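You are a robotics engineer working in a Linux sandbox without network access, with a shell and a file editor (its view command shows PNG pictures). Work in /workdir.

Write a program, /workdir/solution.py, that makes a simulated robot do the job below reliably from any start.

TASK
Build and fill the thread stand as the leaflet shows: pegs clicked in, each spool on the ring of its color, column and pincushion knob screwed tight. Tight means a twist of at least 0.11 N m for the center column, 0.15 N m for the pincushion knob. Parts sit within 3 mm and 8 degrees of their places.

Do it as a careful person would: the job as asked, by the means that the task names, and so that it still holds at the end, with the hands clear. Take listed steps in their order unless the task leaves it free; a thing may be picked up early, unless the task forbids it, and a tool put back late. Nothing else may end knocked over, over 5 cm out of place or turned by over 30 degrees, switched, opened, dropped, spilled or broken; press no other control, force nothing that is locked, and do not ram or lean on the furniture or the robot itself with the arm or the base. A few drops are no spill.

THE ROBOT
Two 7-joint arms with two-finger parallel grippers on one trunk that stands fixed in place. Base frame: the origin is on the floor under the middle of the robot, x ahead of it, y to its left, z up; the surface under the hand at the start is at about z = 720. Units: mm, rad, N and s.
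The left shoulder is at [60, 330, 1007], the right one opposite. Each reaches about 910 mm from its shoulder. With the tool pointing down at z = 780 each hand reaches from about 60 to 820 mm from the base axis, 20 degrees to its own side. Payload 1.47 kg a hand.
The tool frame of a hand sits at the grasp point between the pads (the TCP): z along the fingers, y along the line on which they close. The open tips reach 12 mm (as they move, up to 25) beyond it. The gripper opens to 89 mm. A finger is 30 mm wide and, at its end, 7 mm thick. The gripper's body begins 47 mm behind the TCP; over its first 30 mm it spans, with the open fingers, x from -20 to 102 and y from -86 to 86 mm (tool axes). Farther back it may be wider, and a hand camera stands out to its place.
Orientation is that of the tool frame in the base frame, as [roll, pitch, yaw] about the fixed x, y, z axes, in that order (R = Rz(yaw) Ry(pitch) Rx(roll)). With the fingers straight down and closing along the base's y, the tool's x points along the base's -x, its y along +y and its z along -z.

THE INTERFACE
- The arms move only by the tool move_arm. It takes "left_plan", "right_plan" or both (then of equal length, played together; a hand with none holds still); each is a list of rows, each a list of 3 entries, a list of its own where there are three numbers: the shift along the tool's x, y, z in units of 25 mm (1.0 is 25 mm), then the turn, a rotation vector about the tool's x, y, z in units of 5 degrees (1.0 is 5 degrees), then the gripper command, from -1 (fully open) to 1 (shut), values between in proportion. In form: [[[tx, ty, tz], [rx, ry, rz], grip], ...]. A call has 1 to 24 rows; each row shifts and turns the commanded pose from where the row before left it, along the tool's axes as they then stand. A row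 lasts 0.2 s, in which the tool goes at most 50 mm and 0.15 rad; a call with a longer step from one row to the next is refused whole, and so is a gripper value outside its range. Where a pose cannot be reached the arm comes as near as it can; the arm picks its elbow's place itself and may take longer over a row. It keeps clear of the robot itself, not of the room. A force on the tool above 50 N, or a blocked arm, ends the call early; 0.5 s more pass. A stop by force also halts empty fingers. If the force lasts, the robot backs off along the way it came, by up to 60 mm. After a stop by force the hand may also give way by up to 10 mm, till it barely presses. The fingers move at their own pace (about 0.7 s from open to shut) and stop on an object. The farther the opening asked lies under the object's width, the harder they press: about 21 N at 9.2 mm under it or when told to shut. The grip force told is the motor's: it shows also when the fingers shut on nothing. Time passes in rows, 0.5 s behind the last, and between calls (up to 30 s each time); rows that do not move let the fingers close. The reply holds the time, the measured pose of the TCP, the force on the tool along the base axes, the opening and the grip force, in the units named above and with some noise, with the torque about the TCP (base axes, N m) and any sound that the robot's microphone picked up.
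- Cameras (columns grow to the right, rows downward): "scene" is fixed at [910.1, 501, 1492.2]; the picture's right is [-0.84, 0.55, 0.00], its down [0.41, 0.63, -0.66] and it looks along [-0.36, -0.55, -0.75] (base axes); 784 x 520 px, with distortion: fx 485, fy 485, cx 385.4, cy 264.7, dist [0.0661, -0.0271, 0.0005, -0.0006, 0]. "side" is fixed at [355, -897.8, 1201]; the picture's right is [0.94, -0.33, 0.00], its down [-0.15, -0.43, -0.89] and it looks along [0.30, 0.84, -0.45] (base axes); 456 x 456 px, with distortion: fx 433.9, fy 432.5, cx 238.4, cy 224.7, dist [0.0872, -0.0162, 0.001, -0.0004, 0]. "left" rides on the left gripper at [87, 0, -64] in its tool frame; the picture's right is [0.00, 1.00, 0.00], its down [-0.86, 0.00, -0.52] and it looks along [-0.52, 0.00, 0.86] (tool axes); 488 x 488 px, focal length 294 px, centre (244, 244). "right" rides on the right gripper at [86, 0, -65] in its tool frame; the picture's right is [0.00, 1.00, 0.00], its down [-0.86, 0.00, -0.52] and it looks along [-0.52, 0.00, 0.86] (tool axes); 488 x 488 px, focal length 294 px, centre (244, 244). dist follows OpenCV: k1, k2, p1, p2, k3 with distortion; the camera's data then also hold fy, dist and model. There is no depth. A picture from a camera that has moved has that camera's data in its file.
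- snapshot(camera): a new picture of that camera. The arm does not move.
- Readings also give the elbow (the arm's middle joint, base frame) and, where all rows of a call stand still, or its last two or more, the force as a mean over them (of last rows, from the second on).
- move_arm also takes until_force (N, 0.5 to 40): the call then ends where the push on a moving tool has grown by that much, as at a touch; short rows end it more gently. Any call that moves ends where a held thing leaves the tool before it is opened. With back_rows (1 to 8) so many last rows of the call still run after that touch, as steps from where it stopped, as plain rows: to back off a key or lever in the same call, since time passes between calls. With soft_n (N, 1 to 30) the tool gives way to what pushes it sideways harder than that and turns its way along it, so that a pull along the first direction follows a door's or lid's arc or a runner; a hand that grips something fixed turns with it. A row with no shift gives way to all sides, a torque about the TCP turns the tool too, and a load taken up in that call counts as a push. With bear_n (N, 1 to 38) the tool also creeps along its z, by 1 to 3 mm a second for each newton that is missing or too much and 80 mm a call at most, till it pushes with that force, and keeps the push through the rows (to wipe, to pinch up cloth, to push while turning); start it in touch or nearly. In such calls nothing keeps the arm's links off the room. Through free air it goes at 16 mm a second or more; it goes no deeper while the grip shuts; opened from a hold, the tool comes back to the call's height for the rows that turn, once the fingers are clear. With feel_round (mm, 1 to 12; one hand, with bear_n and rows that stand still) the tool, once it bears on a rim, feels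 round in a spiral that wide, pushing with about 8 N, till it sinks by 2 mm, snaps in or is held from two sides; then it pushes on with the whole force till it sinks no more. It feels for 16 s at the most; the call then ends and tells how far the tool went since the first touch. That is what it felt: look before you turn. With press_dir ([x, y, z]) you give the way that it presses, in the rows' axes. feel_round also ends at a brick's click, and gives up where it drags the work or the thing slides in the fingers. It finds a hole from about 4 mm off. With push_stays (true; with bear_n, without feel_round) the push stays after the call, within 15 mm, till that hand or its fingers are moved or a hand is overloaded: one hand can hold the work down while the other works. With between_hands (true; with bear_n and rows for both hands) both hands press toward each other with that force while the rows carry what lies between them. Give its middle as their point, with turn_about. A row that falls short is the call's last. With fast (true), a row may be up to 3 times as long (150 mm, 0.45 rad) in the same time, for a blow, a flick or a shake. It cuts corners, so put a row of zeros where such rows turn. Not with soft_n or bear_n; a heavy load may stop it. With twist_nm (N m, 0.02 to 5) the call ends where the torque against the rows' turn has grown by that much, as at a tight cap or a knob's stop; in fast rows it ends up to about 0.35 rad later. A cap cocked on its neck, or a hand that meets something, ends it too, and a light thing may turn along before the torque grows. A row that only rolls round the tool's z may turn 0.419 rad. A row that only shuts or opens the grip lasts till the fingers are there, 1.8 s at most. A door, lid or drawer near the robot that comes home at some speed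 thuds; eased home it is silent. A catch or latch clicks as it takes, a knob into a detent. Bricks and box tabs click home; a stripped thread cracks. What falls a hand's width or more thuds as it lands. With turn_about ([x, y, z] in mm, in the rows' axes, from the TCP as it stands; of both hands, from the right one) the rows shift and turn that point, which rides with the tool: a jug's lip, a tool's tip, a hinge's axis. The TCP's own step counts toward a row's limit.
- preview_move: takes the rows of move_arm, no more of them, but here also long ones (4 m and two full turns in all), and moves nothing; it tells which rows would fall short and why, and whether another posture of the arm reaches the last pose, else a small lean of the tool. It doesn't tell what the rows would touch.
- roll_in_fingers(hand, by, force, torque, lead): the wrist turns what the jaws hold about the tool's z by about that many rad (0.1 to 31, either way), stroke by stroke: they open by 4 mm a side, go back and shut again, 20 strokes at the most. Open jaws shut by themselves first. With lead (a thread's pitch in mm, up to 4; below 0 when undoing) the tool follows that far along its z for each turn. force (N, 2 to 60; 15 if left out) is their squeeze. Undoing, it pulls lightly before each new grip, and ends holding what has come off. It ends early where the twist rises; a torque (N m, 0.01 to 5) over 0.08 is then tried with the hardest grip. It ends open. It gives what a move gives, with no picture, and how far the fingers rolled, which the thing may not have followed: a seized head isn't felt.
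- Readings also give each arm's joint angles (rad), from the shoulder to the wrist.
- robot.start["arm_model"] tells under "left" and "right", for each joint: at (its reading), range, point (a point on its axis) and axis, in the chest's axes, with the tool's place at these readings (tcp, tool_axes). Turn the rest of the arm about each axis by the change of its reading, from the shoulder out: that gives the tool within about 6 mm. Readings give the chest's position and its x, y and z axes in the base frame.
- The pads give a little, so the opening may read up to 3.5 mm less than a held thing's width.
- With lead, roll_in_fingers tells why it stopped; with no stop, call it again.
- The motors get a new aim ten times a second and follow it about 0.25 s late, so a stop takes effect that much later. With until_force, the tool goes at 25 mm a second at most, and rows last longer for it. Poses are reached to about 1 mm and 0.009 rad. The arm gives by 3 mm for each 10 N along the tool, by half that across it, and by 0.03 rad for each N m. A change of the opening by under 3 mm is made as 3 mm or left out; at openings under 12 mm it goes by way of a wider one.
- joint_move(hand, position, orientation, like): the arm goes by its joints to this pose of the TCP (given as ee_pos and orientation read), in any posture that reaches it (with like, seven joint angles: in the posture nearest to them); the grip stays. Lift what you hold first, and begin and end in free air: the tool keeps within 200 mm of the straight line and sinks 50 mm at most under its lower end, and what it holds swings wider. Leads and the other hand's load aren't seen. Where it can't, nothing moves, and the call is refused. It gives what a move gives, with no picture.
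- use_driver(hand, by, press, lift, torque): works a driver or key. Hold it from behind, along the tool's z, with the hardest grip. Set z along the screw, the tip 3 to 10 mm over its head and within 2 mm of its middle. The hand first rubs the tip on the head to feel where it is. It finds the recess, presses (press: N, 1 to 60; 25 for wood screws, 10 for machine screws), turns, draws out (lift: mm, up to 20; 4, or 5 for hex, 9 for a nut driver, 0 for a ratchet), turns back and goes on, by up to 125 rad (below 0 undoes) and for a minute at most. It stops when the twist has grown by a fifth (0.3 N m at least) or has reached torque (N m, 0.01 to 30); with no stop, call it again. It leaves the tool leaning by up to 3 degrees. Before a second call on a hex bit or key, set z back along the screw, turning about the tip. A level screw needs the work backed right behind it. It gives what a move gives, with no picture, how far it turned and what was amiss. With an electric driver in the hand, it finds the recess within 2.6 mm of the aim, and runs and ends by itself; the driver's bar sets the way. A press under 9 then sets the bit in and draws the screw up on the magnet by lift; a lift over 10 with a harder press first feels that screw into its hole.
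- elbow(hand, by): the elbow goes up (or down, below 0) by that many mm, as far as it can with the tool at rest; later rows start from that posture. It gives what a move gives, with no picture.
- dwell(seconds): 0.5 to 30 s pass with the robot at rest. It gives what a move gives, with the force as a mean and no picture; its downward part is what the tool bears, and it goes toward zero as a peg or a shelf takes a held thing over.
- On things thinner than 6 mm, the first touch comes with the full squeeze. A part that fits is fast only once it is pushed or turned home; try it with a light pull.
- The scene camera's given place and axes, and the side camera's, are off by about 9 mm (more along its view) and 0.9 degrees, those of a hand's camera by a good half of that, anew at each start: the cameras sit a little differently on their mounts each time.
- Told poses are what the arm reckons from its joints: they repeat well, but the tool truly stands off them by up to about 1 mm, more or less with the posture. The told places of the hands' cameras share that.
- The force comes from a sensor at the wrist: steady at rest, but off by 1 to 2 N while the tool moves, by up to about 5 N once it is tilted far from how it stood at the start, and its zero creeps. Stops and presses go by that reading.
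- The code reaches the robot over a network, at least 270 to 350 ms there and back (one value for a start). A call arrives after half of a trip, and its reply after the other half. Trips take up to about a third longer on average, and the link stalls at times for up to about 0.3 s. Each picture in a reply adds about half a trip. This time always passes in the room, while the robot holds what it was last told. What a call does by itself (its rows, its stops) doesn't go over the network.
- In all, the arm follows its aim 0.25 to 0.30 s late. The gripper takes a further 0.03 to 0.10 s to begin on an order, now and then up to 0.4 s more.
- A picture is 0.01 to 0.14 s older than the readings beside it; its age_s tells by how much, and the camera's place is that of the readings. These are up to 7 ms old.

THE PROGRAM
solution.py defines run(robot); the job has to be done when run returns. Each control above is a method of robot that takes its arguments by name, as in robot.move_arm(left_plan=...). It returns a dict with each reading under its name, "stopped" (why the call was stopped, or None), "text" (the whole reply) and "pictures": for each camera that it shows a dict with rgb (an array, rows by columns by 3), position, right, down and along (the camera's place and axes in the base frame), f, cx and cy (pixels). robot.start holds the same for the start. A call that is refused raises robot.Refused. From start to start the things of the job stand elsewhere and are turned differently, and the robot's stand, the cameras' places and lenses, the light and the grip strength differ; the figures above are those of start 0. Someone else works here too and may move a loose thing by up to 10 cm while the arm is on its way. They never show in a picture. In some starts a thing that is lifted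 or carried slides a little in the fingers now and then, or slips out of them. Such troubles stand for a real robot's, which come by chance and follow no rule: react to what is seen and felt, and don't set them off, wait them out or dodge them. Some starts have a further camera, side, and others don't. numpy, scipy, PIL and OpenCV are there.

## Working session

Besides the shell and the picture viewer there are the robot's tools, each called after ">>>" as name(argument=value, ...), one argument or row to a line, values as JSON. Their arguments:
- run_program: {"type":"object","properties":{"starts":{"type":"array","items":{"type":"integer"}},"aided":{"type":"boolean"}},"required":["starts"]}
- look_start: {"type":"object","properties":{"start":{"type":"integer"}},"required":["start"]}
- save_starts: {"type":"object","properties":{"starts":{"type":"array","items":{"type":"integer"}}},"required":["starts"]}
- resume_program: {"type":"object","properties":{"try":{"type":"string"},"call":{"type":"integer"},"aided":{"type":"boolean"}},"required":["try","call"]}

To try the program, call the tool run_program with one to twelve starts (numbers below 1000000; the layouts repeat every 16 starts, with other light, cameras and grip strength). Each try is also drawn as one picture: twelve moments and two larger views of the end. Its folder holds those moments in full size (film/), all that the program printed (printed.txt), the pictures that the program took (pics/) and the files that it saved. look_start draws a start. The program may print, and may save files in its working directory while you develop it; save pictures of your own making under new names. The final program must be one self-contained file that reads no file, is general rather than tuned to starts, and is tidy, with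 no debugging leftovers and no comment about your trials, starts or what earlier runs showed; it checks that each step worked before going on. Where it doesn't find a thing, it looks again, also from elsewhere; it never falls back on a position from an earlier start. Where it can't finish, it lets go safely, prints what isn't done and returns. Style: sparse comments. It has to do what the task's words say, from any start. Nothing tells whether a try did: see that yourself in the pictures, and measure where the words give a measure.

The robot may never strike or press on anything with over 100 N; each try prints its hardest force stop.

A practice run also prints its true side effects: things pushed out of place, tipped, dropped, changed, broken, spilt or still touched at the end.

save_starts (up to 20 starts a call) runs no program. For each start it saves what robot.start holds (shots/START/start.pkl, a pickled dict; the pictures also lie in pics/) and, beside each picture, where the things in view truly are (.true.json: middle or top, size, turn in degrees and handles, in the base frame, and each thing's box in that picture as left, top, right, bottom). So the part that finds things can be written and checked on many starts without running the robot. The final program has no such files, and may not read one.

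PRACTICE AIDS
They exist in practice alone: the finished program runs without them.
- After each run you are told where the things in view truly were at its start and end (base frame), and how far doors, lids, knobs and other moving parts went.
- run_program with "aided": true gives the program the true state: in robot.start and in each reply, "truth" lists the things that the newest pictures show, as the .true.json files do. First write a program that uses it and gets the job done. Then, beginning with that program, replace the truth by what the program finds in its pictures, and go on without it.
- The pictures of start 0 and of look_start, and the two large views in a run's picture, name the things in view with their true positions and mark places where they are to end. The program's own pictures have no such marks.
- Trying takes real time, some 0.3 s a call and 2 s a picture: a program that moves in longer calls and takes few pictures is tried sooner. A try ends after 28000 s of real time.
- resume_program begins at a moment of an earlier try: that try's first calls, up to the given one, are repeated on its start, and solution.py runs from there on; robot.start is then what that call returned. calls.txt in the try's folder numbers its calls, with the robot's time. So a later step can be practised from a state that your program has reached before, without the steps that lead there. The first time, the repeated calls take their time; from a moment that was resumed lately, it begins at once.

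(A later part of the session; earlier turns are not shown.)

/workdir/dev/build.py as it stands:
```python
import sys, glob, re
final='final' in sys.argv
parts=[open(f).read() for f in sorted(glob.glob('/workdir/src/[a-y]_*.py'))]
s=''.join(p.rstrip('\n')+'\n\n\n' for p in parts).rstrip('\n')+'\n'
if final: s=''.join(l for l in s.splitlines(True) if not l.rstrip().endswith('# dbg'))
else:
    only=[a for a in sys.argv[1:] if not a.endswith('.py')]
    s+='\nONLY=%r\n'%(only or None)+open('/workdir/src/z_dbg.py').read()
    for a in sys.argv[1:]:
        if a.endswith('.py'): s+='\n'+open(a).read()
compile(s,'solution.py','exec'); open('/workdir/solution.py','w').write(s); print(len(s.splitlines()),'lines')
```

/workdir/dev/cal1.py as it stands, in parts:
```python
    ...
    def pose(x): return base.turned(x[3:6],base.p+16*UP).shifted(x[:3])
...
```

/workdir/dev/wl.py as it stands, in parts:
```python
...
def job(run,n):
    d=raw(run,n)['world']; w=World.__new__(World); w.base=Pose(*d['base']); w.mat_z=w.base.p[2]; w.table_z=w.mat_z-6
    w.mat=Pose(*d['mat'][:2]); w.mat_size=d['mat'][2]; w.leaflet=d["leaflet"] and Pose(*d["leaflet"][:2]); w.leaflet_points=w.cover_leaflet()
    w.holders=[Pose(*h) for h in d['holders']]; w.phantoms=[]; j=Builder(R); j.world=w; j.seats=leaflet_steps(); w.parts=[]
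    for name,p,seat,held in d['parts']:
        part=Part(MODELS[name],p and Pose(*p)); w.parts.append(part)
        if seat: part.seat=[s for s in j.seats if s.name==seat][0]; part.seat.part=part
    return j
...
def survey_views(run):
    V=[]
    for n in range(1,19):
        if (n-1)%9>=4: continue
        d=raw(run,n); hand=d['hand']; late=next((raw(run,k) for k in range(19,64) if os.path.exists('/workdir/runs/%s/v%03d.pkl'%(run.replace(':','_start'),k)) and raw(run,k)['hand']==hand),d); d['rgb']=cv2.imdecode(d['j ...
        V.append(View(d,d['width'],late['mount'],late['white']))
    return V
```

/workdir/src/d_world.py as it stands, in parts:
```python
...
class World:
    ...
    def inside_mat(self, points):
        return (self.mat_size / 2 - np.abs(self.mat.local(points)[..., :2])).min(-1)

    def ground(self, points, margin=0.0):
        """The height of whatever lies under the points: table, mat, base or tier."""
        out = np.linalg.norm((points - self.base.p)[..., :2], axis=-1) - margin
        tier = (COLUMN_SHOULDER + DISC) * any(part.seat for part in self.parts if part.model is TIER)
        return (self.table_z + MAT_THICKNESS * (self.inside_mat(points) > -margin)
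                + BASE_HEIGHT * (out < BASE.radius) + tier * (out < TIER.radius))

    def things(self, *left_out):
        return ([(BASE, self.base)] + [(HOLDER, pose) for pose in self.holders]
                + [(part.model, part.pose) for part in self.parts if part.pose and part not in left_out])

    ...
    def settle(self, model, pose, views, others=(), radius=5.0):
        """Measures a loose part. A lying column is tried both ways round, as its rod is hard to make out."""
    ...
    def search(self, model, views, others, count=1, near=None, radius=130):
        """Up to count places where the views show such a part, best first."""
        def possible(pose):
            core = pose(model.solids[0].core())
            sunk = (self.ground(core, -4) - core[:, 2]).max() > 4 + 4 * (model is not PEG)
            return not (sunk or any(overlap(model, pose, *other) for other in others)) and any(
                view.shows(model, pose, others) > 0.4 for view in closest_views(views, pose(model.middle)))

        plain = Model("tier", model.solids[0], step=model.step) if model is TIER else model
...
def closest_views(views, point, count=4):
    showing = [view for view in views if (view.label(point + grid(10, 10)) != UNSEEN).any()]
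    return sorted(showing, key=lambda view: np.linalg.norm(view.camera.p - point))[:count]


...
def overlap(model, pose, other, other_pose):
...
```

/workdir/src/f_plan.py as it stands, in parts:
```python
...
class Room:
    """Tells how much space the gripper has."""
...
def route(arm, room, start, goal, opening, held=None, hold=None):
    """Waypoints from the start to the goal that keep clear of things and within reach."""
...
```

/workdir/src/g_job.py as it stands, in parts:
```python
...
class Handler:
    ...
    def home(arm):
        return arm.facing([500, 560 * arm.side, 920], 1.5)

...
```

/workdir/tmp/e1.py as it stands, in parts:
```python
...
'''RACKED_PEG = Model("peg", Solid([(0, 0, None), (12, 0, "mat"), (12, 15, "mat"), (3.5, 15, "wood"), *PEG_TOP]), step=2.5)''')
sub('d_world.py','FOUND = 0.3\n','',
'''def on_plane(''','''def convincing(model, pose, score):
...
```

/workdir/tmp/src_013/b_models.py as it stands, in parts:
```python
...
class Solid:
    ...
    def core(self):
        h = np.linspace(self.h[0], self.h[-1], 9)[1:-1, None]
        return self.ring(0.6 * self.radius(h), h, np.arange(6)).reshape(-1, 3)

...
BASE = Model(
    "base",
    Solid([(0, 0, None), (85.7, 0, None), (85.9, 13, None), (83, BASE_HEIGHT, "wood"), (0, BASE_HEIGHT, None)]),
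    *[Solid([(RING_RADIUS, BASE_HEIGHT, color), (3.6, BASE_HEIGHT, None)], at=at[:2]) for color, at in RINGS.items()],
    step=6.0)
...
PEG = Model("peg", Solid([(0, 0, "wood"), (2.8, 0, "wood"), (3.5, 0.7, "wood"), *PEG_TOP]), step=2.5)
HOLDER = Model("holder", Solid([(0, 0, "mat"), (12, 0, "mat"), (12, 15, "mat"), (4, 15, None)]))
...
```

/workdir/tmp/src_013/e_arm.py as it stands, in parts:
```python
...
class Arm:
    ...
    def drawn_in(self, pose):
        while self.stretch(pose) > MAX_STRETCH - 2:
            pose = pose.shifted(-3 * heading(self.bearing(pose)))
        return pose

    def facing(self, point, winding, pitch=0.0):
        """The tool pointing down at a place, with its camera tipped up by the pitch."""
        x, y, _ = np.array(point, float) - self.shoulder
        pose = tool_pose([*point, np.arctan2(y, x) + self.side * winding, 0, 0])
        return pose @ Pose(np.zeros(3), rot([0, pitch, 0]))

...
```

```bash
cd /workdir/dev; grep -n "red spool" ../runs/012_start45/log.txt | head; cat > /tmp/a.py <<'E'
import sys; sys.path.insert(0,'/workdir/dev')
from wl import *
import wl; wl.log=print
run='012:45'; j=job(run,19); w=j.world; V=survey_views(run)
part=[p for p in w.parts if p.name=='red spool'][0]; print(part.centre,part.pose.tilt)
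others=[(m,p) for m,p in w.things(part) if m in (BASE,HOLDER,PEG) or m.color in('yellow','orange')]
for p,s in w.search(part.model,V,others,3): print(p(part.model.middle).round(1),np.degrees(p.tilt).round(),s)
print(w.settle(part.model,part.pose,closest_views(V,part.centre),others)[1])
E
python3 /tmp/a.py
```

```text
65:[ 150    85] found red spool [ 416.  -366.6  741.2] 0 0.55
574:[1960   685] ===== red spool
575:[1960   685] plan red spool right final pitch 0 w 30 depth 12.0 open 44 [ 416.  -366.6  764.2   -1.     0.    -0. ] [600.3 -36.1 786.2   0.    0.   -0. ]
580:[1968   690] measure red spool [ 451.  -371.9  733.9] moved [35.  -5.3 -7.3] tilt 90.1 0.66 0.66
581:[1968   690] SETBACK the red spool lay otherwise than it had seemed
582:[1969   690] plan red spool right  pitch 70 w 30 depth 6.0 open 36 [ 467.5 -371.6  751.8   -3.1   -0.     0.3] [ 487.1 -125.3  763.7   -3.1    0.    -1.2]
587:[1980   698] measure red spool [ 450.2 -372.1  734. ] moved [-0.8 -0.2  0.1] tilt 90.0 0.58 0.58
591:[1984   700] measure red spool [ 450.1 -372.1  733.8] moved [-0.1  0.1 -0.3] tilt 90.0 0.63 0.63
606:[2025   719] plan red spool right final pitch 0 w 30 depth 12.0 open 44 [ 505.7 -124.9  770.2   -1.4    0.    -0. ] [600.3 -36.1 786.2  -1.    0.   -0. ]
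611:[2035   726] measure red spool [ 505.4 -125.   746.9] moved [-0.3 -0.1 -0.3] tilt 0.0 0.87 0.87
[ 415.98796374 -366.59638927  741.16977349] 0.0007147580076713739
[ 452.1 -372.   741.2] 86.0 0.4978373422044386
[ 416.3 -376.8  741.2] 0.0 0.48028143184137223
0.5595633767641882
```

```bash
cd /workdir; python3 - <<'E'
import sys; sys.path.insert(0,'/workdir/dev'); from ed import *
sub('d_world.py','''            sunk = (self.ground(core, -4) - core[:, 2]).max() > 4 + 4 * (model is not PEG)
            return not (sunk or any(overlap(model, pose, *other) for other in others)) and any(
''','''            sunk = (self.ground(core, -4) - core[:, 2]).max() > 4 + 4 * (model is not PEG)
            table_edge = model is PEG and pose.tilt < 0.5 and self.inside_mat(pose.p) < 0
            return not (sunk or table_edge or any(overlap(model, pose, *other) for other in others)) and any(
''')
E
cat > /tmp/a.py <<'E'
import sys; sys.path.insert(0,'/workdir/dev')
from wl import *
import wl; wl.log=lambda *a:print(*a)
for run,n in (('012:40',105),('012:45',40)):
    j=job(run,n); w=j.world
    for arm in j.arms:
        room=Room(w); h=j.home(arm)
        for goal in (arm.facing(w.base.p+[0,0,150],1.5),arm.facing(w.base.p+[-120,arm.side*150,40],2.5,0.4),arm.facing(w.base.p+[60,arm.side*200,60],3.5)):
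            goal=arm.drawn_in(goal)
            t=time.time(); way=route(arm,room,h,goal,60); print('  ',[p.p.round() for p in way],round(time.time()-t,1)); h=goal
E
python3 /tmp/a.py
```

```text
route 0 1 [632.41  76.3  875.75  -0.88   0.    -0.  ]
   [array([632.,  76., 876.])] 0.0
route 0 5 [524.64 -65.02 765.75  -1.98   0.37  -0.16]
   [array([628.,  73., 906.]), array([525., -65., 796.]), array([525., -65., 766.])] 0.0
route 0 3 [ 704.64 -115.02  785.75   -3.18    0.     -0.  ]
   [array([525., -65., 786.]), array([ 705., -115.,  786.]), array([ 705., -115.,  786.])] 0.0
route 0 1 [644.64  84.98 875.75   1.1    0.    -0.  ]
   [array([645.,  85., 876.])] 0.0
route 0 4 [524.64 234.98 765.75   2.3   -0.3   -0.27]
   [array([645.,  85., 906.]), array([525., 235., 766.]), array([525., 235., 766.])] 0.0
route 0 3 [704.64 284.98 785.75   3.43   0.    -0.  ]
   [array([525., 235., 786.]), array([705., 285., 786.]), array([705., 285., 786.])] 0.0
route 0 1 [655.49 -67.06 875.17  -1.08   0.    -0.  ]
   [array([655., -67., 875.])] 0.0
route 0 4 [ 535.49 -217.06  765.17   -2.27    0.31   -0.26]
   [array([655., -67., 905.]), array([ 535., -217.,  765.]), array([ 535., -217.,  765.])] 0.0
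route 0 25 [ 715.49 -267.06  785.17   -3.4     0.     -0.  ]
   [array([ 535., -217.,  945.]), array([ 715., -267.,  785.]), array([ 715., -267.,  785.])] 0.2
route 0 1 [643.01 -58.74 875.17   0.91   0.    -0.  ]
   [array([643., -59., 875.])] 0.0
route 0 5 [535.49  82.94 765.17   2.02  -0.36  -0.17]
   [array([638., -55., 905.]), array([535.,  83., 795.]), array([535.,  83., 765.])] 0.0
route 0 10 [715.49 132.94 785.17   3.21   0.    -0.  ]
   [array([535.,  83., 815.]), array([715., 133., 815.]), array([715., 133., 785.])] 0.1
```

```bash
cd /workdir; sed -i 's/^P_FAULT=.*/P_FAULT=0.7/' dev/x_inj.py; python3 dev/build.py dev/x_inj.py column peg; cp -r src tmp/src_014
```

```text
2112 lines
```

>>> run_program(
  starts=[96,97,99,100,102,103,104,105,107,108,109,111],
  aided=true,
)

```text
start 96: the program ran to its end; ended at 926 s after 490 calls; force stops 0; side effects: none; picture: runs/014_start96/film.png
truly, at the start (base frame, mm): red wooden spool middle [594.0, -271.0, 748.0], turned 13.0 degrees; orange wooden spool middle [651.0, 77.0, 748.0], turned -70.0 degrees; yellow wooden spool middle [598.0, 304.0, 748.0], turned -108.0 degrees; green wooden spool middle [490.0, -120.0, 748.0], turned 53.0 degrees; blue wooden spool middle [595.0, -395.0, 748.0], turned -180.0 degrees; purple wooden spool middle [460.0, 82.0, 745.0], turned 138.0 degrees; bobbin tier middle [790.0, 191.0, 736.0], turned 11.0 degrees; wound bobbin middle [524.0, 244.0, 732.0], turned 175.0 degrees; wound bobbin middle [581.0, 205.0, 732.0], turned -89.0 degrees; wound bobbin middle [594.0, -488.0, 732.0], turned 107.0 degrees; wound bobbin middle [638.0, -447.0, 732.0], turned 51.0 degrees; center column middle [767.0, -146.0, 737.0], turned -130.0 degrees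; spool peg middle [550.0, 35.0, 759.0], turned 180.0 degrees; spool peg middle [550.0, -265.0, 759.0], turned 180.0 degrees; spool peg middle [550.0, 85.0, 759.0], turned 180.0 degrees; spool peg middle [550.0, -315.0, 759.0], turned 180.0 degrees
truly, at the end (base frame, mm): red wooden spool middle [634.0, -242.0, 741.0], turned -140.0 degrees; orange wooden spool middle [651.0, 77.0, 748.0], turned -70.0 degrees; yellow wooden spool middle [598.0, 304.0, 748.0], turned -108.0 degrees; green wooden spool middle [491.0, -121.0, 748.0], turned 50.0 degrees; blue wooden spool middle [595.0, -395.0, 748.0], turned -180.0 degrees; purple wooden spool middle [460.0, 82.0, 745.0], turned 139.0 degrees; bobbin tier middle [791.0, 191.0, 736.0], turned 11.0 degrees; wound bobbin middle [524.0, 244.0, 732.0], turned 175.0 degrees; wound bobbin middle [581.0, 205.0, 732.0], turned -89.0 degrees; wound bobbin middle [594.0, -488.0, 732.0], turned 107.0 degrees; wound bobbin middle [638.0, -447.0, 732.0], turned 51.0 degrees; center column middle [644.0, -117.0, 789.0], turned -40.0 degrees; spool peg middle [697.0, -86.0, 763.0], turned -94.0 degrees; spool peg middle [642.0, -179.0, 763.0], turned 111.0 degrees; spool peg middle [644.0, -55.0, 763.0], turned 170.0 degrees; spool peg middle [589.0, -147.0, 763.0], turned -105.0 degrees
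center column: the column slipped out
peg at yellow: the right arm didn't get there: injected
peg at purple: the right arm didn't get there: injected
peg at blue: the right arm didn't get there: injected
peg at green: the right arm didn't get there: injected
peg at green: the fingers missed the peg
Not done: yellow spool, orange spool, red spool, purple spool, blue spool, green spool, bobbin tier, bobbin 1, bobbin 2, bobbin 3, bobbin 4, pincushion knob

start 97: the program ran to its end; ended at 129 s after 82 calls; force stops 0; side effects: none; picture: runs/014_start97/film.png
truly, at the start (base frame, mm): red wooden spool middle [498.0, -309.0, 748.0], turned 119.0 degrees; orange wooden spool middle [480.0, 169.0, 748.0], turned -145.0 degrees; yellow wooden spool middle [559.0, 378.0, 748.0], turned 81.0 degrees; green wooden spool middle [614.0, -421.0, 748.0], turned 78.0 degrees; blue wooden spool middle [703.0, -338.0, 748.0], turned -71.0 degrees; purple wooden spool middle [604.0, 159.0, 748.0], turned 51.0 degrees; bobbin tier middle [859.0, 288.0, 731.0], turned 163.0 degrees; wound bobbin middle [468.0, 277.0, 729.0], turned -44.0 degrees; wound bobbin middle [535.0, 300.0, 732.0], turned -144.0 degrees; wound bobbin middle [637.0, -360.0, 732.0], turned -102.0 degrees; wound bobbin middle [606.0, -316.0, 732.0], turned -87.0 degrees; center column middle [809.0, -233.0, 732.0], turned 168.0 degrees; spool peg middle [550.0, 135.0, 759.0], turned 180.0 degrees; spool peg middle [550.0, -165.0, 759.0], turned 180.0 degrees; spool peg middle [550.0, 185.0, 759.0], turned 180.0 degrees; spool peg middle [550.0, -215.0, 759.0], turned 180.0 degrees
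truly, at the end (base frame, mm): red wooden spool middle [498.0, -309.0, 748.0], turned 119.0 degrees; orange wooden spool middle [480.0, 169.0, 748.0], turned -145.0 degrees; yellow wooden spool middle [559.0, 378.0, 748.0], turned 81.0 degrees; green wooden spool middle [614.0, -421.0, 748.0], turned 78.0 degrees; blue wooden spool middle [703.0, -338.0, 748.0], turned -71.0 degrees; purple wooden spool middle [604.0, 159.0, 748.0], turned 51.0 degrees; bobbin tier middle [859.0, 288.0, 731.0], turned 163.0 degrees; wound bobbin middle [468.0, 277.0, 729.0], turned -44.0 degrees; wound bobbin middle [535.0, 300.0, 732.0], turned -144.0 degrees; wound bobbin middle [637.0, -360.0, 732.0], turned -102.0 degrees; wound bobbin middle [606.0, -316.0, 732.0], turned -87.0 degrees; center column middle [809.0, -233.0, 732.0], turned 168.0 degrees; spool peg middle [550.0, 135.0, 759.0], turned 180.0 degrees; spool peg middle [550.0, -165.0, 759.0], turned 180.0 degrees; spool peg middle [550.0, 185.0, 759.0], turned 180.0 degrees; spool peg middle [550.0, -215.0, 759.0], turned 180.0 degrees
Stopped: the left arm didn't get there: out of reach.
"solution.py", line 970, in go
    raise self.setback()
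<run_path>.Setback: the left arm didn't get there: out of reach

Not done: center column, peg at yellow, peg at orange, peg at red, peg at purple, peg at blue, peg at green, yellow spool, orange spool, red spool, purple spool, blue spool, green spool, bobbin tier, bobbin 1, bobbin 2, bobbin 3, bobbin 4, pincushion knob

start 99: the program ran to its end; ended at 977 s after 530 calls; force stops 1, the hardest at 50 N; side effects: none; picture: runs/014_start99/film.png
truly, at the start (base frame, mm): red wooden spool middle [493.0, -7.0, 748.0], turned -165.0 degrees; orange wooden spool middle [492.0, -65.0, 748.0], turned -31.0 degrees; yellow wooden spool middle [588.0, 205.0, 748.0], turned 37.0 degrees; green wooden spool middle [520.0, -399.0, 748.0], turned 10.0 degrees; blue wooden spool middle [604.0, -388.0, 748.0], turned 10.0 degrees; purple wooden spool middle [439.0, 125.0, 735.0], turned 94.0 degrees; bobbin tier middle [715.0, 125.0, 737.0], turned -90.0 degrees; wound bobbin middle [659.0, 227.0, 732.0], turned -119.0 degrees; wound bobbin middle [579.0, 334.0, 732.0], turned 67.0 degrees; wound bobbin middle [668.0, -400.0, 732.0], turned -47.0 degrees; wound bobbin middle [639.0, -465.0, 732.0], turned 167.0 degrees; center column middle [740.0, -282.0, 738.0], turned -56.0 degrees; spool peg middle [550.0, 85.0, 759.0], turned 180.0 degrees; spool peg middle [550.0, -215.0, 759.0], turned 180.0 degrees; spool peg middle [550.0, 135.0, 759.0], turned 180.0 degrees; spool peg middle [550.0, -265.0, 759.0], turned 180.0 degrees
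truly, at the end (base frame, mm): red wooden spool middle [493.0, -7.0, 748.0], turned -165.0 degrees; orange wooden spool middle [492.0, -65.0, 748.0], turned -31.0 degrees; yellow wooden spool middle [589.0, 205.0, 748.0], turned 37.0 degrees; green wooden spool middle [520.0, -399.0, 748.0], turned 10.0 degrees; blue wooden spool middle [604.0, -388.0, 748.0], turned 10.0 degrees; purple wooden spool middle [439.0, 125.0, 735.0], turned 94.0 degrees; bobbin tier middle [716.0, 125.0, 737.0], turned -90.0 degrees; wound bobbin middle [660.0, 227.0, 732.0], turned -119.0 degrees; wound bobbin middle [580.0, 334.0, 732.0], turned 67.0 degrees; wound bobbin middle [668.0, -400.0, 732.0], turned -47.0 degrees; wound bobbin middle [639.0, -465.0, 732.0], turned 167.0 degrees; center column middle [645.0, -64.0, 789.0], turned 162.0 degrees; spool peg middle [699.0, -34.0, 763.0], turned -59.0 degrees; spool peg middle [591.0, -95.0, 763.0], turned 156.0 degrees; spool peg middle [646.0, -2.0, 763.0], turned -22.0 degrees; spool peg middle [644.0, -126.0, 763.0], turned 51.0 degrees
center column: the right arm didn't get there: injected
peg at yellow: the right arm didn't get there: injected
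peg at red: the left arm didn't get there: injected
peg at red: the left arm didn't get there: stopped in row 3 (left hand): the force on the tool passed its limit at 50 N (the readings are from after the stop); the commanded pose is now the measured one
peg at purple: the right arm didn't get there: injected
peg at green: the right arm didn't get there: injected
Not done: yellow spool, orange spool, red spool, purple spool, blue spool, green spool, bobbin tier, bobbin 1, bobbin 2, bobbin 3, bobbin 4, pincushion knob

start 100: the program ran to its end; ended at 1307 s after 561 calls; force stops 0; side effects: none; picture: runs/014_start100/film.png
truly, at the start (base frame, mm): red wooden spool middle [651.0, -303.0, 748.0], turned -115.0 degrees; orange wooden spool middle [451.0, 22.0, 735.0], turned -86.0 degrees; yellow wooden spool middle [682.0, 322.0, 748.0], turned 121.0 degrees; green wooden spool middle [439.0, -346.0, 735.0], turned -93.0 degrees; blue wooden spool middle [602.0, -424.0, 748.0], turned -25.0 degrees; purple wooden spool middle [492.0, 121.0, 748.0], turned -56.0 degrees; bobbin tier middle [814.0, 170.0, 735.0], turned -109.0 degrees; wound bobbin middle [601.0, 248.0, 732.0], turned -96.0 degrees; wound bobbin middle [596.0, 293.0, 732.0], turned 82.0 degrees; wound bobbin middle [730.0, -399.0, 732.0], turned 149.0 degrees; wound bobbin middle [652.0, -461.0, 732.0], turned 94.0 degrees; center column middle [737.0, 83.0, 738.0], turned 45.0 degrees; spool peg middle [550.0, 35.0, 759.0], turned 180.0 degrees; spool peg middle [550.0, -265.0, 759.0], turned 180.0 degrees; spool peg middle [550.0, 85.0, 759.0], turned 180.0 degrees; spool peg middle [550.0, -315.0, 759.0], turned 180.0 degrees
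truly, at the end (base frame, mm): red wooden spool middle [651.0, -303.0, 748.0], turned -115.0 degrees; orange wooden spool middle [451.0, 22.0, 735.0], turned -86.0 degrees; yellow wooden spool middle [683.0, 322.0, 748.0], turned 121.0 degrees; green wooden spool middle [439.0, -346.0, 735.0], turned -93.0 degrees; blue wooden spool middle [602.0, -424.0, 748.0], turned -25.0 degrees; purple wooden spool middle [492.0, 121.0, 748.0], turned -56.0 degrees; bobbin tier middle [814.0, 170.0, 735.0], turned -109.0 degrees; wound bobbin middle [602.0, 248.0, 732.0], turned -96.0 degrees; wound bobbin middle [597.0, 293.0, 732.0], turned 82.0 degrees; wound bobbin middle [730.0, -399.0, 732.0], turned 149.0 degrees; wound bobbin middle [652.0, -461.0, 732.0], turned 94.0 degrees; center column middle [644.0, -117.0, 789.0], turned -105.0 degrees; spool peg middle [699.0, -88.0, 763.0], turned 134.0 degrees; spool peg middle [697.0, -150.0, 763.0], turned -121.0 degrees; spool peg middle [646.0, -55.0, 763.0], turned 156.0 degrees; spool peg middle [590.0, -147.0, 763.0], turned -91.0 degrees
center column: the left arm didn't get there: injected
peg at purple: the right arm didn't get there: injected
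peg at blue: the right arm didn't get there: injected
peg at blue: the peg wasn't where it had been seen
peg at green: the peg wasn't where it had been seen
peg at green: the peg couldn't be gripped where it was
peg at green: the peg couldn't be gripped where it was
peg at green: the peg slipped out
peg at green: the peg couldn't be gripped where it was
peg at green: the peg couldn't be gripped where it was
Not done: yellow spool, orange spool, red spool, purple spool, blue spool, green spool, bobbin tier, bobbin 1, bobbin 2, bobbin 3, bobbin 4, pincushion knob

start 102: the program ran to its end; ended at 1460 s after 607 calls; force stops 1, the hardest at 50 N; side effects: none; picture: runs/014_start102/film.png
truly, at the start (base frame, mm): red wooden spool middle [563.0, -409.0, 748.0], turned -84.0 degrees; orange wooden spool middle [497.0, -180.0, 748.0], turned 121.0 degrees; yellow wooden spool middle [732.0, 326.0, 748.0], turned -72.0 degrees; green wooden spool middle [634.0, -305.0, 748.0], turned -69.0 degrees; blue wooden spool middle [630.0, -365.0, 748.0], turned -90.0 degrees; purple wooden spool middle [603.0, 93.0, 748.0], turned -45.0 degrees; bobbin tier middle [715.0, 125.0, 737.0], turned -90.0 degrees; wound bobbin middle [740.0, 202.0, 732.0], turned -161.0 degrees; wound bobbin middle [489.0, 208.0, 732.0], turned -162.0 degrees; wound bobbin middle [703.0, -339.0, 732.0], turned -153.0 degrees; wound bobbin middle [663.0, -414.0, 732.0], turned 25.0 degrees; center column middle [761.0, -385.0, 738.0], turned -64.0 degrees; spool peg middle [550.0, 85.0, 759.0], turned 180.0 degrees; spool peg middle [550.0, -215.0, 759.0], turned 180.0 degrees; spool peg middle [550.0, 135.0, 759.0], turned 180.0 degrees; spool peg middle [550.0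, -265.0, 759.0], turned 180.0 degrees
truly, at the end (base frame, mm): red wooden spool middle [563.0, -409.0, 748.0], turned -84.0 degrees; orange wooden spool middle [497.0, -180.0, 748.0], turned 121.0 degrees; yellow wooden spool middle [732.0, 326.0, 748.0], turned -72.0 degrees; green wooden spool middle [634.0, -305.0, 748.0], turned -69.0 degrees; blue wooden spool middle [630.0, -365.0, 748.0], turned -90.0 degrees; purple wooden spool middle [603.0, 93.0, 748.0], turned -45.0 degrees; bobbin tier middle [715.0, 125.0, 737.0], turned -90.0 degrees; wound bobbin middle [740.0, 202.0, 732.0], turned -161.0 degrees; wound bobbin middle [489.0, 208.0, 732.0], turned -162.0 degrees; wound bobbin middle [679.0, -339.0, 732.0], turned -172.0 degrees; wound bobbin middle [658.0, -413.0, 732.0], turned 20.0 degrees; center column middle [643.0, -64.0, 789.0], turned -60.0 degrees; spool peg middle [697.0, -34.0, 763.0], turned 169.0 degrees; spool peg middle [589.0, -33.0, 763.0], turned -110.0 degrees; spool peg middle [644.0, -2.0, 763.0], turned -45.0 degrees; spool peg middle [589.0, -95.0, 763.0], turned 51.0 degrees
center column: the column wasn't where it had been seen
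center column: the right arm didn't get there: injected
peg at yellow: the right arm didn't get there: injected
peg at orange: the left arm didn't get there: injected
peg at red: the left arm didn't get there: injected
peg at purple: the right arm didn't get there: injected
peg at blue: the right arm didn't get there: injected
peg at green: the peg couldn't be gripped where it was
peg at green: the peg couldn't be gripped where it was
peg at green: the peg couldn't be gripped where it was
peg at green: the peg couldn't be gripped where it was
peg at green: the peg couldn't be gripped where it was
peg at green: the peg couldn't be gripped where it was
peg at green: the peg couldn't be gripped where it was
peg at green: the fingers missed the peg
peg at green: the fingers missed the peg
peg at green: the peg lay otherwise than it had seemed
peg at green: the left arm didn't get there: stopped in row 3 (left hand): the force on the tool passed its limit at 50 N (the readings are from after the stop); the commanded pose is now the measured one
peg at green: the fingers missed the peg
TROUBLE peg at green it failed too often
Not done: peg at green, yellow spool, orange spool, red spool, purple spool, blue spool, green spool, bobbin tier, bobbin 1, bobbin 2, bobbin 3, bobbin 4, pincushion knob

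start 103: the program ran to its end; ended at 1491 s after 508 calls; force stops 0; side effects: none; picture: runs/014_start103/film.png
truly, at the start (base frame, mm): red wooden spool middle [550.0, -228.0, 748.0], turned -4.0 degrees; orange wooden spool middle [645.0, 183.0, 748.0], turned 168.0 degrees; yellow wooden spool middle [590.0, 348.0, 748.0], turned -93.0 degrees; green wooden spool middle [646.0, -380.0, 748.0], turned -162.0 degrees; blue wooden spool middle [740.0, -256.0, 748.0], turned -61.0 degrees; purple wooden spool middle [654.0, 247.0, 748.0], turned -54.0 degrees; bobbin tier middle [792.0, 240.0, 737.0], turned 93.0 degrees; wound bobbin middle [789.0, 343.0, 732.0], turned 8.0 degrees; wound bobbin middle [596.0, 414.0, 732.0], turned 98.0 degrees; wound bobbin middle [667.0, -314.0, 732.0], turned 158.0 degrees; wound bobbin middle [706.0, -314.0, 732.0], turned -19.0 degrees; center column middle [741.0, -140.0, 738.0], turned -157.0 degrees; spool peg middle [600.0, 185.0, 759.0], turned 180.0 degrees; spool peg middle [600.0, -115.0, 759.0], turned 180.0 degrees; spool peg middle [600.0, 235.0, 759.0], turned 180.0 degrees; spool peg middle [600.0, -165.0, 759.0], turned 180.0 degrees
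truly, at the end (base frame, mm): red wooden spool middle [550.0, -228.0, 748.0], turned -4.0 degrees; orange wooden spool middle [645.0, 183.0, 748.0], turned 168.0 degrees; yellow wooden spool middle [590.0, 348.0, 748.0], turned -93.0 degrees; green wooden spool middle [646.0, -380.0, 748.0], turned -162.0 degrees; blue wooden spool middle [740.0, -256.0, 748.0], turned -61.0 degrees; purple wooden spool middle [654.0, 247.0, 748.0], turned -54.0 degrees; bobbin tier middle [792.0, 240.0, 737.0], turned 93.0 degrees; wound bobbin middle [789.0, 343.0, 732.0], turned 8.0 degrees; wound bobbin middle [596.0, 414.0, 732.0], turned 98.0 degrees; wound bobbin middle [667.0, -314.0, 732.0], turned 158.0 degrees; wound bobbin middle [706.0, -314.0, 732.0], turned -19.0 degrees; center column middle [694.0, 37.0, 789.0], turned -70.0 degrees; spool peg middle [747.0, 6.0, 762.0], turned -126.0 degrees; spool peg middle [641.0, 69.0, 763.0], turned -141.0 degrees; spool peg middle [748.0, 67.0, 763.0], turned -102.0 degrees; spool peg middle [600.0, -165.0, 759.0], turned 150.0 degrees
peg at yellow: the left arm didn't get there: injected
peg at red: the right arm didn't get there: injected
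peg at purple: the right arm didn't get there: injected
peg at purple: the peg wasn't where it had been seen
peg at blue: the peg couldn't be gripped where it was
peg at blue: the peg couldn't be gripped where it was
peg at blue: the peg couldn't be gripped where it was
peg at blue: the peg couldn't be gripped where it was
peg at blue: the peg couldn't be gripped where it was
peg at blue: the peg couldn't be gripped where it was
peg at blue: the peg couldn't be gripped where it was
peg at blue: the peg couldn't be gripped where it was
peg at blue: the peg couldn't be gripped where it was
peg at blue: the peg couldn't be gripped where it was
peg at blue: the peg couldn't be gripped where it was
peg at blue: the peg couldn't be gripped where it was
TROUBLE peg at blue it failed too often
Not done: peg at blue, yellow spool, orange spool, red spool, purple spool, blue spool, green spool, bobbin tier, bobbin 1, bobbin 2, bobbin 3, bobbin 4, pincushion knob

start 104: the program ran to its end; ended at 701 s after 404 calls; force stops 0; side effects: none; picture: runs/014_start104/film.png
truly, at the start (base frame, mm): red wooden spool middle [628.0, -327.0, 748.0], turned -92.0 degrees; orange wooden spool middle [497.0, 288.0, 748.0], turned 42.0 degrees; yellow wooden spool middle [553.0, 449.0, 748.0], turned -152.0 degrees; green wooden spool middle [539.0, -263.0, 748.0], turned -49.0 degrees; blue wooden spool middle [610.0, -245.0, 748.0], turned -70.0 degrees; purple wooden spool middle [451.0, 189.0, 735.0], turned -85.0 degrees; bobbin tier middle [715.0, 275.0, 737.0], turned -90.0 degrees; wound bobbin middle [703.0, 535.0, 726.0], turned 128.0 degrees; wound bobbin middle [690.0, 348.0, 732.0], turned 16.0 degrees; wound bobbin middle [607.0, -192.0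, 732.0], turned 122.0 degrees; wound bobbin middle [726.0, -315.0, 732.0], turned -112.0 degrees; center column middle [677.0, -61.0, 738.0], turned 129.0 degrees; spool peg middle [550.0, 235.0, 759.0], turned 180.0 degrees; spool peg middle [550.0, -65.0, 759.0], turned 180.0 degrees; spool peg middle [550.0, 285.0, 759.0], turned 180.0 degrees; spool peg middle [550.0, -115.0, 759.0], turned 180.0 degrees
truly, at the end (base frame, mm): red wooden spool middle [628.0, -327.0, 748.0], turned -92.0 degrees; orange wooden spool middle [498.0, 288.0, 748.0], turned 42.0 degrees; yellow wooden spool middle [554.0, 449.0, 748.0], turned -152.0 degrees; green wooden spool middle [539.0, -263.0, 748.0], turned -49.0 degrees; blue wooden spool middle [610.0, -245.0, 748.0], turned -70.0 degrees; purple wooden spool middle [451.0, 189.0, 735.0], turned -85.0 degrees; bobbin tier middle [716.0, 275.0, 737.0], turned -90.0 degrees; wound bobbin middle [703.0, 535.0, 726.0], turned 128.0 degrees; wound bobbin middle [691.0, 348.0, 732.0], turned 16.0 degrees; wound bobbin middle [607.0, -192.0, 732.0], turned 122.0 degrees; wound bobbin middle [726.0, -315.0, 732.0], turned -112.0 degrees; center column middle [643.0, 84.0, 789.0], turned 40.0 degrees; spool peg middle [696.0, 115.0, 763.0], turned -113.0 degrees; spool peg middle [589.0, 53.0, 763.0], turned 158.0 degrees; spool peg middle [642.0, 146.0, 763.0], turned -30.0 degrees; spool peg middle [643.0, 22.0, 763.0], turned -168.0 degrees
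peg at red: the left arm didn't get there: injected
peg at green: the left arm didn't get there: injected
Not done: yellow spool, orange spool, red spool, purple spool, blue spool, green spool, bobbin tier, bobbin 1, bobbin 2, bobbin 3, bobbin 4, pincushion knob

start 105: the program ran to its end; ended at 1163 s after 566 calls; force stops 0; side effects: none; picture: runs/014_start105/film.png
truly, at the start (base frame, mm): red wooden spool middle [597.0, -201.0, 748.0], turned 162.0 degrees; orange wooden spool middle [492.0, -54.0, 748.0], turned -91.0 degrees; yellow wooden spool middle [765.0, 268.0, 748.0], turned -85.0 degrees; green wooden spool middle [524.0, -370.0, 748.0], turned 139.0 degrees; blue wooden spool middle [601.0, -351.0, 748.0], turned 2.0 degrees; purple wooden spool middle [597.0, 186.0, 748.0], turned -84.0 degrees; bobbin tier middle [731.0, 178.0, 737.0], turned 101.0 degrees; wound bobbin middle [492.0, 237.0, 732.0], turned 40.0 degrees; wound bobbin middle [558.0, 318.0, 732.0], turned 1.0 degrees; wound bobbin middle [680.0, -294.0, 732.0], turned 171.0 degrees; wound bobbin middle [672.0, -361.0, 732.0], turned -63.0 degrees; center column middle [764.0, -153.0, 737.0], turned -130.0 degrees; spool peg middle [550.0, 135.0, 759.0], turned 180.0 degrees; spool peg middle [550.0, -165.0, 759.0], turned 180.0 degrees; spool peg middle [550.0, 185.0, 759.0], turned 180.0 degrees; spool peg middle [550.0, -215.0, 759.0], turned 180.0 degrees
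truly, at the end (base frame, mm): red wooden spool middle [597.0, -201.0, 748.0], turned 162.0 degrees; orange wooden spool middle [492.0, -54.0, 748.0], turned -91.0 degrees; yellow wooden spool middle [766.0, 268.0, 748.0], turned -85.0 degrees; green wooden spool middle [524.0, -370.0, 748.0], turned 139.0 degrees; blue wooden spool middle [601.0, -351.0, 748.0], turned 2.0 degrees; purple wooden spool middle [598.0, 186.0, 748.0], turned -84.0 degrees; bobbin tier middle [732.0, 178.0, 737.0], turned 101.0 degrees; wound bobbin middle [493.0, 237.0, 732.0], turned 40.0 degrees; wound bobbin middle [559.0, 318.0, 732.0], turned 1.0 degrees; wound bobbin middle [680.0, -294.0, 732.0], turned 171.0 degrees; wound bobbin middle [672.0, -361.0, 732.0], turned -63.0 degrees; center column middle [657.0, -59.0, 789.0], turned -65.0 degrees; spool peg middle [713.0, -32.0, 763.0], turned 85.0 degrees; spool peg middle [602.0, -86.0, 766.0], turned 133.0 degrees; spool peg middle [662.0, 3.0, 763.0], turned -124.0 degrees; spool peg middle [652.0, -121.0, 763.0], turned -154.0 degrees
peg at yellow: the left arm didn't get there: injected
peg at red: the left arm didn't get there: injected
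peg at purple: the right arm didn't get there: injected
peg at blue: the right arm didn't get there: injected
peg at blue: the stand has moved
peg at blue: the peg lay otherwise than it had seemed
peg at green: the right arm didn't get there: injected
peg at green: the peg couldn't be gripped where it was
peg at green: the peg couldn't be gripped where it was
Not done: yellow spool, orange spool, red spool, purple spool, blue spool, green spool, bobbin tier, bobbin 1, bobbin 2, bobbin 3, bobbin 4, pincushion knob

start 107: the program ran to its end; ended at 836 s after 439 calls; force stops 0; side effects: none; picture: runs/014_start107/film.png
truly, at the start (base frame, mm): red wooden spool middle [442.0, -182.0, 735.0], turned -83.0 degrees; orange wooden spool middle [518.0, 96.0, 748.0], turned -165.0 degrees; yellow wooden spool middle [681.0, 356.0, 748.0], turned 107.0 degrees; green wooden spool middle [541.0, -348.0, 748.0], turned -138.0 degrees; blue wooden spool middle [688.0, -321.0, 748.0], turned 97.0 degrees; purple wooden spool middle [620.0, 220.0, 748.0], turned -117.0 degrees; bobbin tier middle [791.0, 273.0, 736.0], turned 38.0 degrees; wound bobbin middle [517.0, 257.0, 732.0], turned 18.0 degrees; wound bobbin middle [572.0, 387.0, 732.0], turned 125.0 degrees; wound bobbin middle [654.0, -408.0, 732.0], turned -153.0 degrees; wound bobbin middle [679.0, -368.0, 732.0], turned -78.0 degrees; center column middle [767.0, -17.0, 737.0], turned -39.0 degrees; spool peg middle [550.0, 135.0, 759.0], turned 180.0 degrees; spool peg middle [550.0, -165.0, 759.0], turned 180.0 degrees; spool peg middle [550.0, 185.0, 759.0], turned 180.0 degrees; spool peg middle [550.0, -215.0, 759.0], turned 180.0 degrees
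truly, at the end (base frame, mm): red wooden spool middle [442.0, -182.0, 735.0], turned -83.0 degrees; orange wooden spool middle [518.0, 96.0, 748.0], turned -165.0 degrees; yellow wooden spool middle [682.0, 356.0, 748.0], turned 107.0 degrees; green wooden spool middle [541.0, -348.0, 748.0], turned -138.0 degrees; blue wooden spool middle [688.0, -321.0, 748.0], turned 97.0 degrees; purple wooden spool middle [620.0, 220.0, 748.0], turned -117.0 degrees; bobbin tier middle [792.0, 273.0, 736.0], turned 38.0 degrees; wound bobbin middle [517.0, 257.0, 732.0], turned 18.0 degrees; wound bobbin middle [573.0, 387.0, 732.0], turned 125.0 degrees; wound bobbin middle [654.0, -408.0, 732.0], turned -153.0 degrees; center column middle [645.0, -17.0, 789.0], turned 111.0 degrees; spool peg middle [698.0, 14.0, 763.0], turned -60.0 degrees; spool peg middle [591.0, 14.0, 763.0], turned -151.0 degrees; spool peg middle [645.0, 45.0, 763.0], turned 99.0 degrees; spool peg middle [590.0, -48.0, 763.0], turned -86.0 degrees; spool peg middle [698.0, -48.0, 763.0], turned -62.0 degrees
center column: the right arm didn't get there: injected
peg at orange: the left arm didn't get there: injected
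peg at red: the left arm didn't get there: injected
peg at red: there is no place to look from
peg at green: the left arm didn't get there: injected
Not done: yellow spool, orange spool, red spool, purple spool, blue spool, green spool, bobbin tier, bobbin 1, bobbin 2, bobbin 3, bobbin 4, pincushion knob

start 108: the program ran to its end; ended at 999 s after 503 calls; force stops 0; side effects: none; picture: runs/014_start108/film.png
truly, at the start (base frame, mm): red wooden spool middle [479.0, -238.0, 748.0], turned 131.0 degrees; orange wooden spool middle [594.0, -183.0, 748.0], turned 4.0 degrees; yellow wooden spool middle [651.0, 319.0, 748.0], turned 16.0 degrees; green wooden spool middle [641.0, -444.0, 748.0], turned 146.0 degrees; blue wooden spool middle [636.0, -337.0, 748.0], turned 167.0 degrees; purple wooden spool middle [440.0, 90.0, 735.0], turned -87.0 degrees; bobbin tier middle [681.0, 149.0, 737.0], turned 140.0 degrees; wound bobbin middle [558.0, 332.0, 732.0], turned 32.0 degrees; wound bobbin middle [736.0, 367.0, 732.0], turned -127.0 degrees; wound bobbin middle [696.0, -310.0, 732.0], turned 41.0 degrees; wound bobbin middle [588.0, -359.0, 732.0], turned 148.0 degrees; center column middle [795.0, -291.0, 734.0], turned 68.0 degrees; spool peg middle [550.0, 135.0, 759.0], turned 180.0 degrees; spool peg middle [550.0, -165.0, 759.0], turned 180.0 degrees; spool peg middle [550.0, 185.0, 759.0], turned 180.0 degrees; spool peg middle [550.0, -215.0, 759.0], turned 180.0 degrees
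truly, at the end (base frame, mm): red wooden spool middle [479.0, -238.0, 748.0], turned 131.0 degrees; orange wooden spool middle [594.0, -183.0, 748.0], turned 4.0 degrees; yellow wooden spool middle [651.0, 319.0, 748.0], turned 16.0 degrees; green wooden spool middle [641.0, -444.0, 748.0], turned 146.0 degrees; blue wooden spool middle [637.0, -340.0, 748.0], turned 168.0 degrees; purple wooden spool middle [440.0, 90.0, 735.0], turned -87.0 degrees; bobbin tier middle [681.0, 149.0, 737.0], turned 140.0 degrees; wound bobbin middle [558.0, 332.0, 732.0], turned 32.0 degrees; wound bobbin middle [736.0, 367.0, 732.0], turned -127.0 degrees; wound bobbin middle [696.0, -310.0, 732.0], turned 41.0 degrees; wound bobbin middle [588.0, -359.0, 732.0], turned 148.0 degrees; center column middle [646.0, -17.0, 789.0], turned -177.0 degrees; spool peg middle [700.0, 13.0, 763.0], turned -98.0 degrees; spool peg middle [593.0, 15.0, 763.0], turned -99.0 degrees; spool peg middle [699.0, -49.0, 763.0], turned 175.0 degrees; spool peg middle [591.0, -47.0, 763.0], turned -121.0 degrees
center column: the right arm didn't get there: injected
peg at orange: the left arm didn't get there: injected
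peg at orange: there is no place to look from
peg at red: the right arm didn't get there: injected
peg at purple: the right arm didn't get there: injected
peg at green: the left arm didn't get there: injected
peg at green: the peg wasn't where it had been seen
peg at green: the peg lay otherwise than it had seemed
Not done: yellow spool, orange spool, red spool, purple spool, blue spool, green spool, bobbin tier, bobbin 1, bobbin 2, bobbin 3, bobbin 4, pincushion knob

start 109: the program ran to its end; ended at 1203 s after 558 calls; force stops 0; side effects: stand column on the floor; picture: runs/014_start109/film.png
truly, at the start (base frame, mm): red wooden spool middle [449.0, -372.0, 735.0], turned 91.0 degrees; orange wooden spool middle [599.0, 92.0, 748.0], turned 170.0 degrees; yellow wooden spool middle [678.0, 337.0, 748.0], turned -106.0 degrees; green wooden spool middle [482.0, -309.0, 748.0], turned -93.0 degrees; blue wooden spool middle [697.0, -448.0, 748.0], turned -41.0 degrees; purple wooden spool middle [449.0, 61.0, 735.0], turned -90.0 degrees; bobbin tier middle [730.0, 139.0, 737.0], turned 77.0 degrees; wound bobbin middle [555.0, 249.0, 732.0], turned 43.0 degrees; wound bobbin middle [761.0, 270.0, 732.0], turned -4.0 degrees; wound bobbin middle [591.0, -374.0, 732.0], turned -178.0 degrees; wound bobbin middle [708.0, -363.0, 732.0], turned 116.0 degrees; center column middle [664.0, -200.0, 738.0], turned 101.0 degrees; spool peg middle [550.0, 85.0, 759.0], turned 180.0 degrees; spool peg middle [550.0, -215.0, 759.0], turned 180.0 degrees; spool peg middle [550.0, 135.0, 759.0], turned 180.0 degrees; spool peg middle [550.0, -265.0, 759.0], turned 180.0 degrees
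truly, at the end (base frame, mm): red wooden spool middle [449.0, -372.0, 735.0], turned 91.0 degrees; orange wooden spool middle [599.0, 92.0, 748.0], turned 170.0 degrees; yellow wooden spool middle [678.0, 337.0, 748.0], turned -106.0 degrees; green wooden spool middle [482.0, -309.0, 748.0], turned -93.0 degrees; blue wooden spool middle [697.0, -448.0, 748.0], turned -41.0 degrees; purple wooden spool middle [449.0, 61.0, 735.0], turned -90.0 degrees; bobbin tier middle [730.0, 139.0, 737.0], turned 77.0 degrees; wound bobbin middle [555.0, 249.0, 732.0], turned 43.0 degrees; wound bobbin middle [761.0, 270.0, 732.0], turned -4.0 degrees; wound bobbin middle [591.0, -374.0, 732.0], turned -178.0 degrees; wound bobbin middle [708.0, -363.0, 732.0], turned 116.0 degrees; center column middle [289.0, -176.0, 12.0], turned 140.0 degrees; spool peg middle [697.0, -35.0, 763.0], turned -63.0 degrees; spool peg middle [590.0, -36.0, 763.0], turned -176.0 degrees; spool peg middle [644.0, -4.0, 763.0], turned 104.0 degrees; spool peg middle [590.0, -98.0, 763.0], turned -154.0 degrees
center column: the right arm didn't get there: injected
TROUBLE center column no column is to be found
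peg at yellow: the right arm didn't get there: injected
peg at orange: the left arm didn't get there: injected
peg at red: the left arm didn't get there: injected
peg at red: there is no place to look from
peg at blue: the right arm didn't get there: injected
peg at blue: the peg wasn't where it had been seen
peg at blue: the peg lay otherwise than it had seemed
peg at blue: the peg wasn't where it had been seen
peg at green: the peg wasn't where it had been seen
Not done: center column, yellow spool, orange spool, red spool, purple spool, blue spool, green spool, bobbin tier, bobbin 1, bobbin 2, bobbin 3, bobbin 4, pincushion knob

start 111: the program ran to its end; ended at 1304 s after 607 calls; force stops 0; side effects: none; picture: runs/014_start111/film.png
truly, at the start (base frame, mm): red wooden spool middle [443.0, -22.0, 735.0], turned -81.0 degrees; orange wooden spool middle [605.0, -79.0, 748.0], turned -4.0 degrees; yellow wooden spool middle [533.0, 383.0, 748.0], turned -69.0 degrees; green wooden spool middle [494.0, 141.0, 748.0], turned -173.0 degrees; blue wooden spool middle [639.0, -277.0, 748.0], turned 46.0 degrees; purple wooden spool middle [603.0, 231.0, 748.0], turned -45.0 degrees; bobbin tier middle [780.0, 385.0, 737.0], turned -123.0 degrees; wound bobbin middle [616.0, 441.0, 732.0], turned 130.0 degrees; wound bobbin middle [678.0, 416.0, 732.0], turned -11.0 degrees; wound bobbin middle [650.0, -217.0, 732.0], turned 149.0 degrees; wound bobbin middle [592.0, -237.0, 732.0], turned 92.0 degrees; center column middle [761.0, -94.0, 737.0], turned 127.0 degrees; spool peg middle [550.0, 235.0, 759.0], turned 180.0 degrees; spool peg middle [550.0, -65.0, 759.0], turned 180.0 degrees; spool peg middle [550.0, 285.0, 759.0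], turned 180.0 degrees; spool peg middle [550.0, -115.0, 759.0], turned 180.0 degrees
truly, at the end (base frame, mm): red wooden spool middle [443.0, -22.0, 735.0], turned -81.0 degrees; orange wooden spool middle [605.0, -79.0, 748.0], turned -4.0 degrees; yellow wooden spool middle [533.0, 383.0, 748.0], turned -69.0 degrees; green wooden spool middle [494.0, 141.0, 748.0], turned -173.0 degrees; blue wooden spool middle [639.0, -278.0, 748.0], turned 46.0 degrees; purple wooden spool middle [603.0, 231.0, 748.0], turned -45.0 degrees; bobbin tier middle [780.0, 384.0, 737.0], turned -123.0 degrees; wound bobbin middle [616.0, 440.0, 732.0], turned 130.0 degrees; wound bobbin middle [678.0, 415.0, 732.0], turned -11.0 degrees; wound bobbin middle [650.0, -218.0, 732.0], turned 149.0 degrees; wound bobbin middle [592.0, -237.0, 732.0], turned 92.0 degrees; center column middle [642.0, 83.0, 789.0], turned 19.0 degrees; spool peg middle [696.0, 114.0, 763.0], turned -81.0 degrees; spool peg middle [696.0, 53.0, 763.0], turned -110.0 degrees; spool peg middle [642.0, 145.0, 763.0], turned 33.0 degrees; spool peg middle [588.0, 51.0, 763.0], turned -70.0 degrees
peg at yellow: the left arm didn't get there: injected
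peg at orange: the left arm didn't get there: injected
peg at red: the left arm didn't get there: injected
peg at red: the peg wasn't where it had been seen
peg at red: the peg wasn't where it had been seen
peg at red: the peg lay otherwise than it had seemed
peg at red: the peg lay otherwise than it had seemed
peg at red: the peg lay otherwise than it had seemed
peg at red: the peg lay otherwise than it had seemed
peg at red: the peg wasn't where it had been seen
peg at red: the peg lay otherwise than it had seemed
TROUBLE peg at red it failed too often
peg at purple: the left arm didn't get there: injected
peg at blue: the left arm didn't get there: injected
peg at green: the left arm didn't get there: injected
Not done: peg at red, yellow spool, orange spool, red spool, purple spool, blue spool, green spool, bobbin tier, bobbin 1, bobbin 2, bobbin 3, bobbin 4, pincushion knob
```

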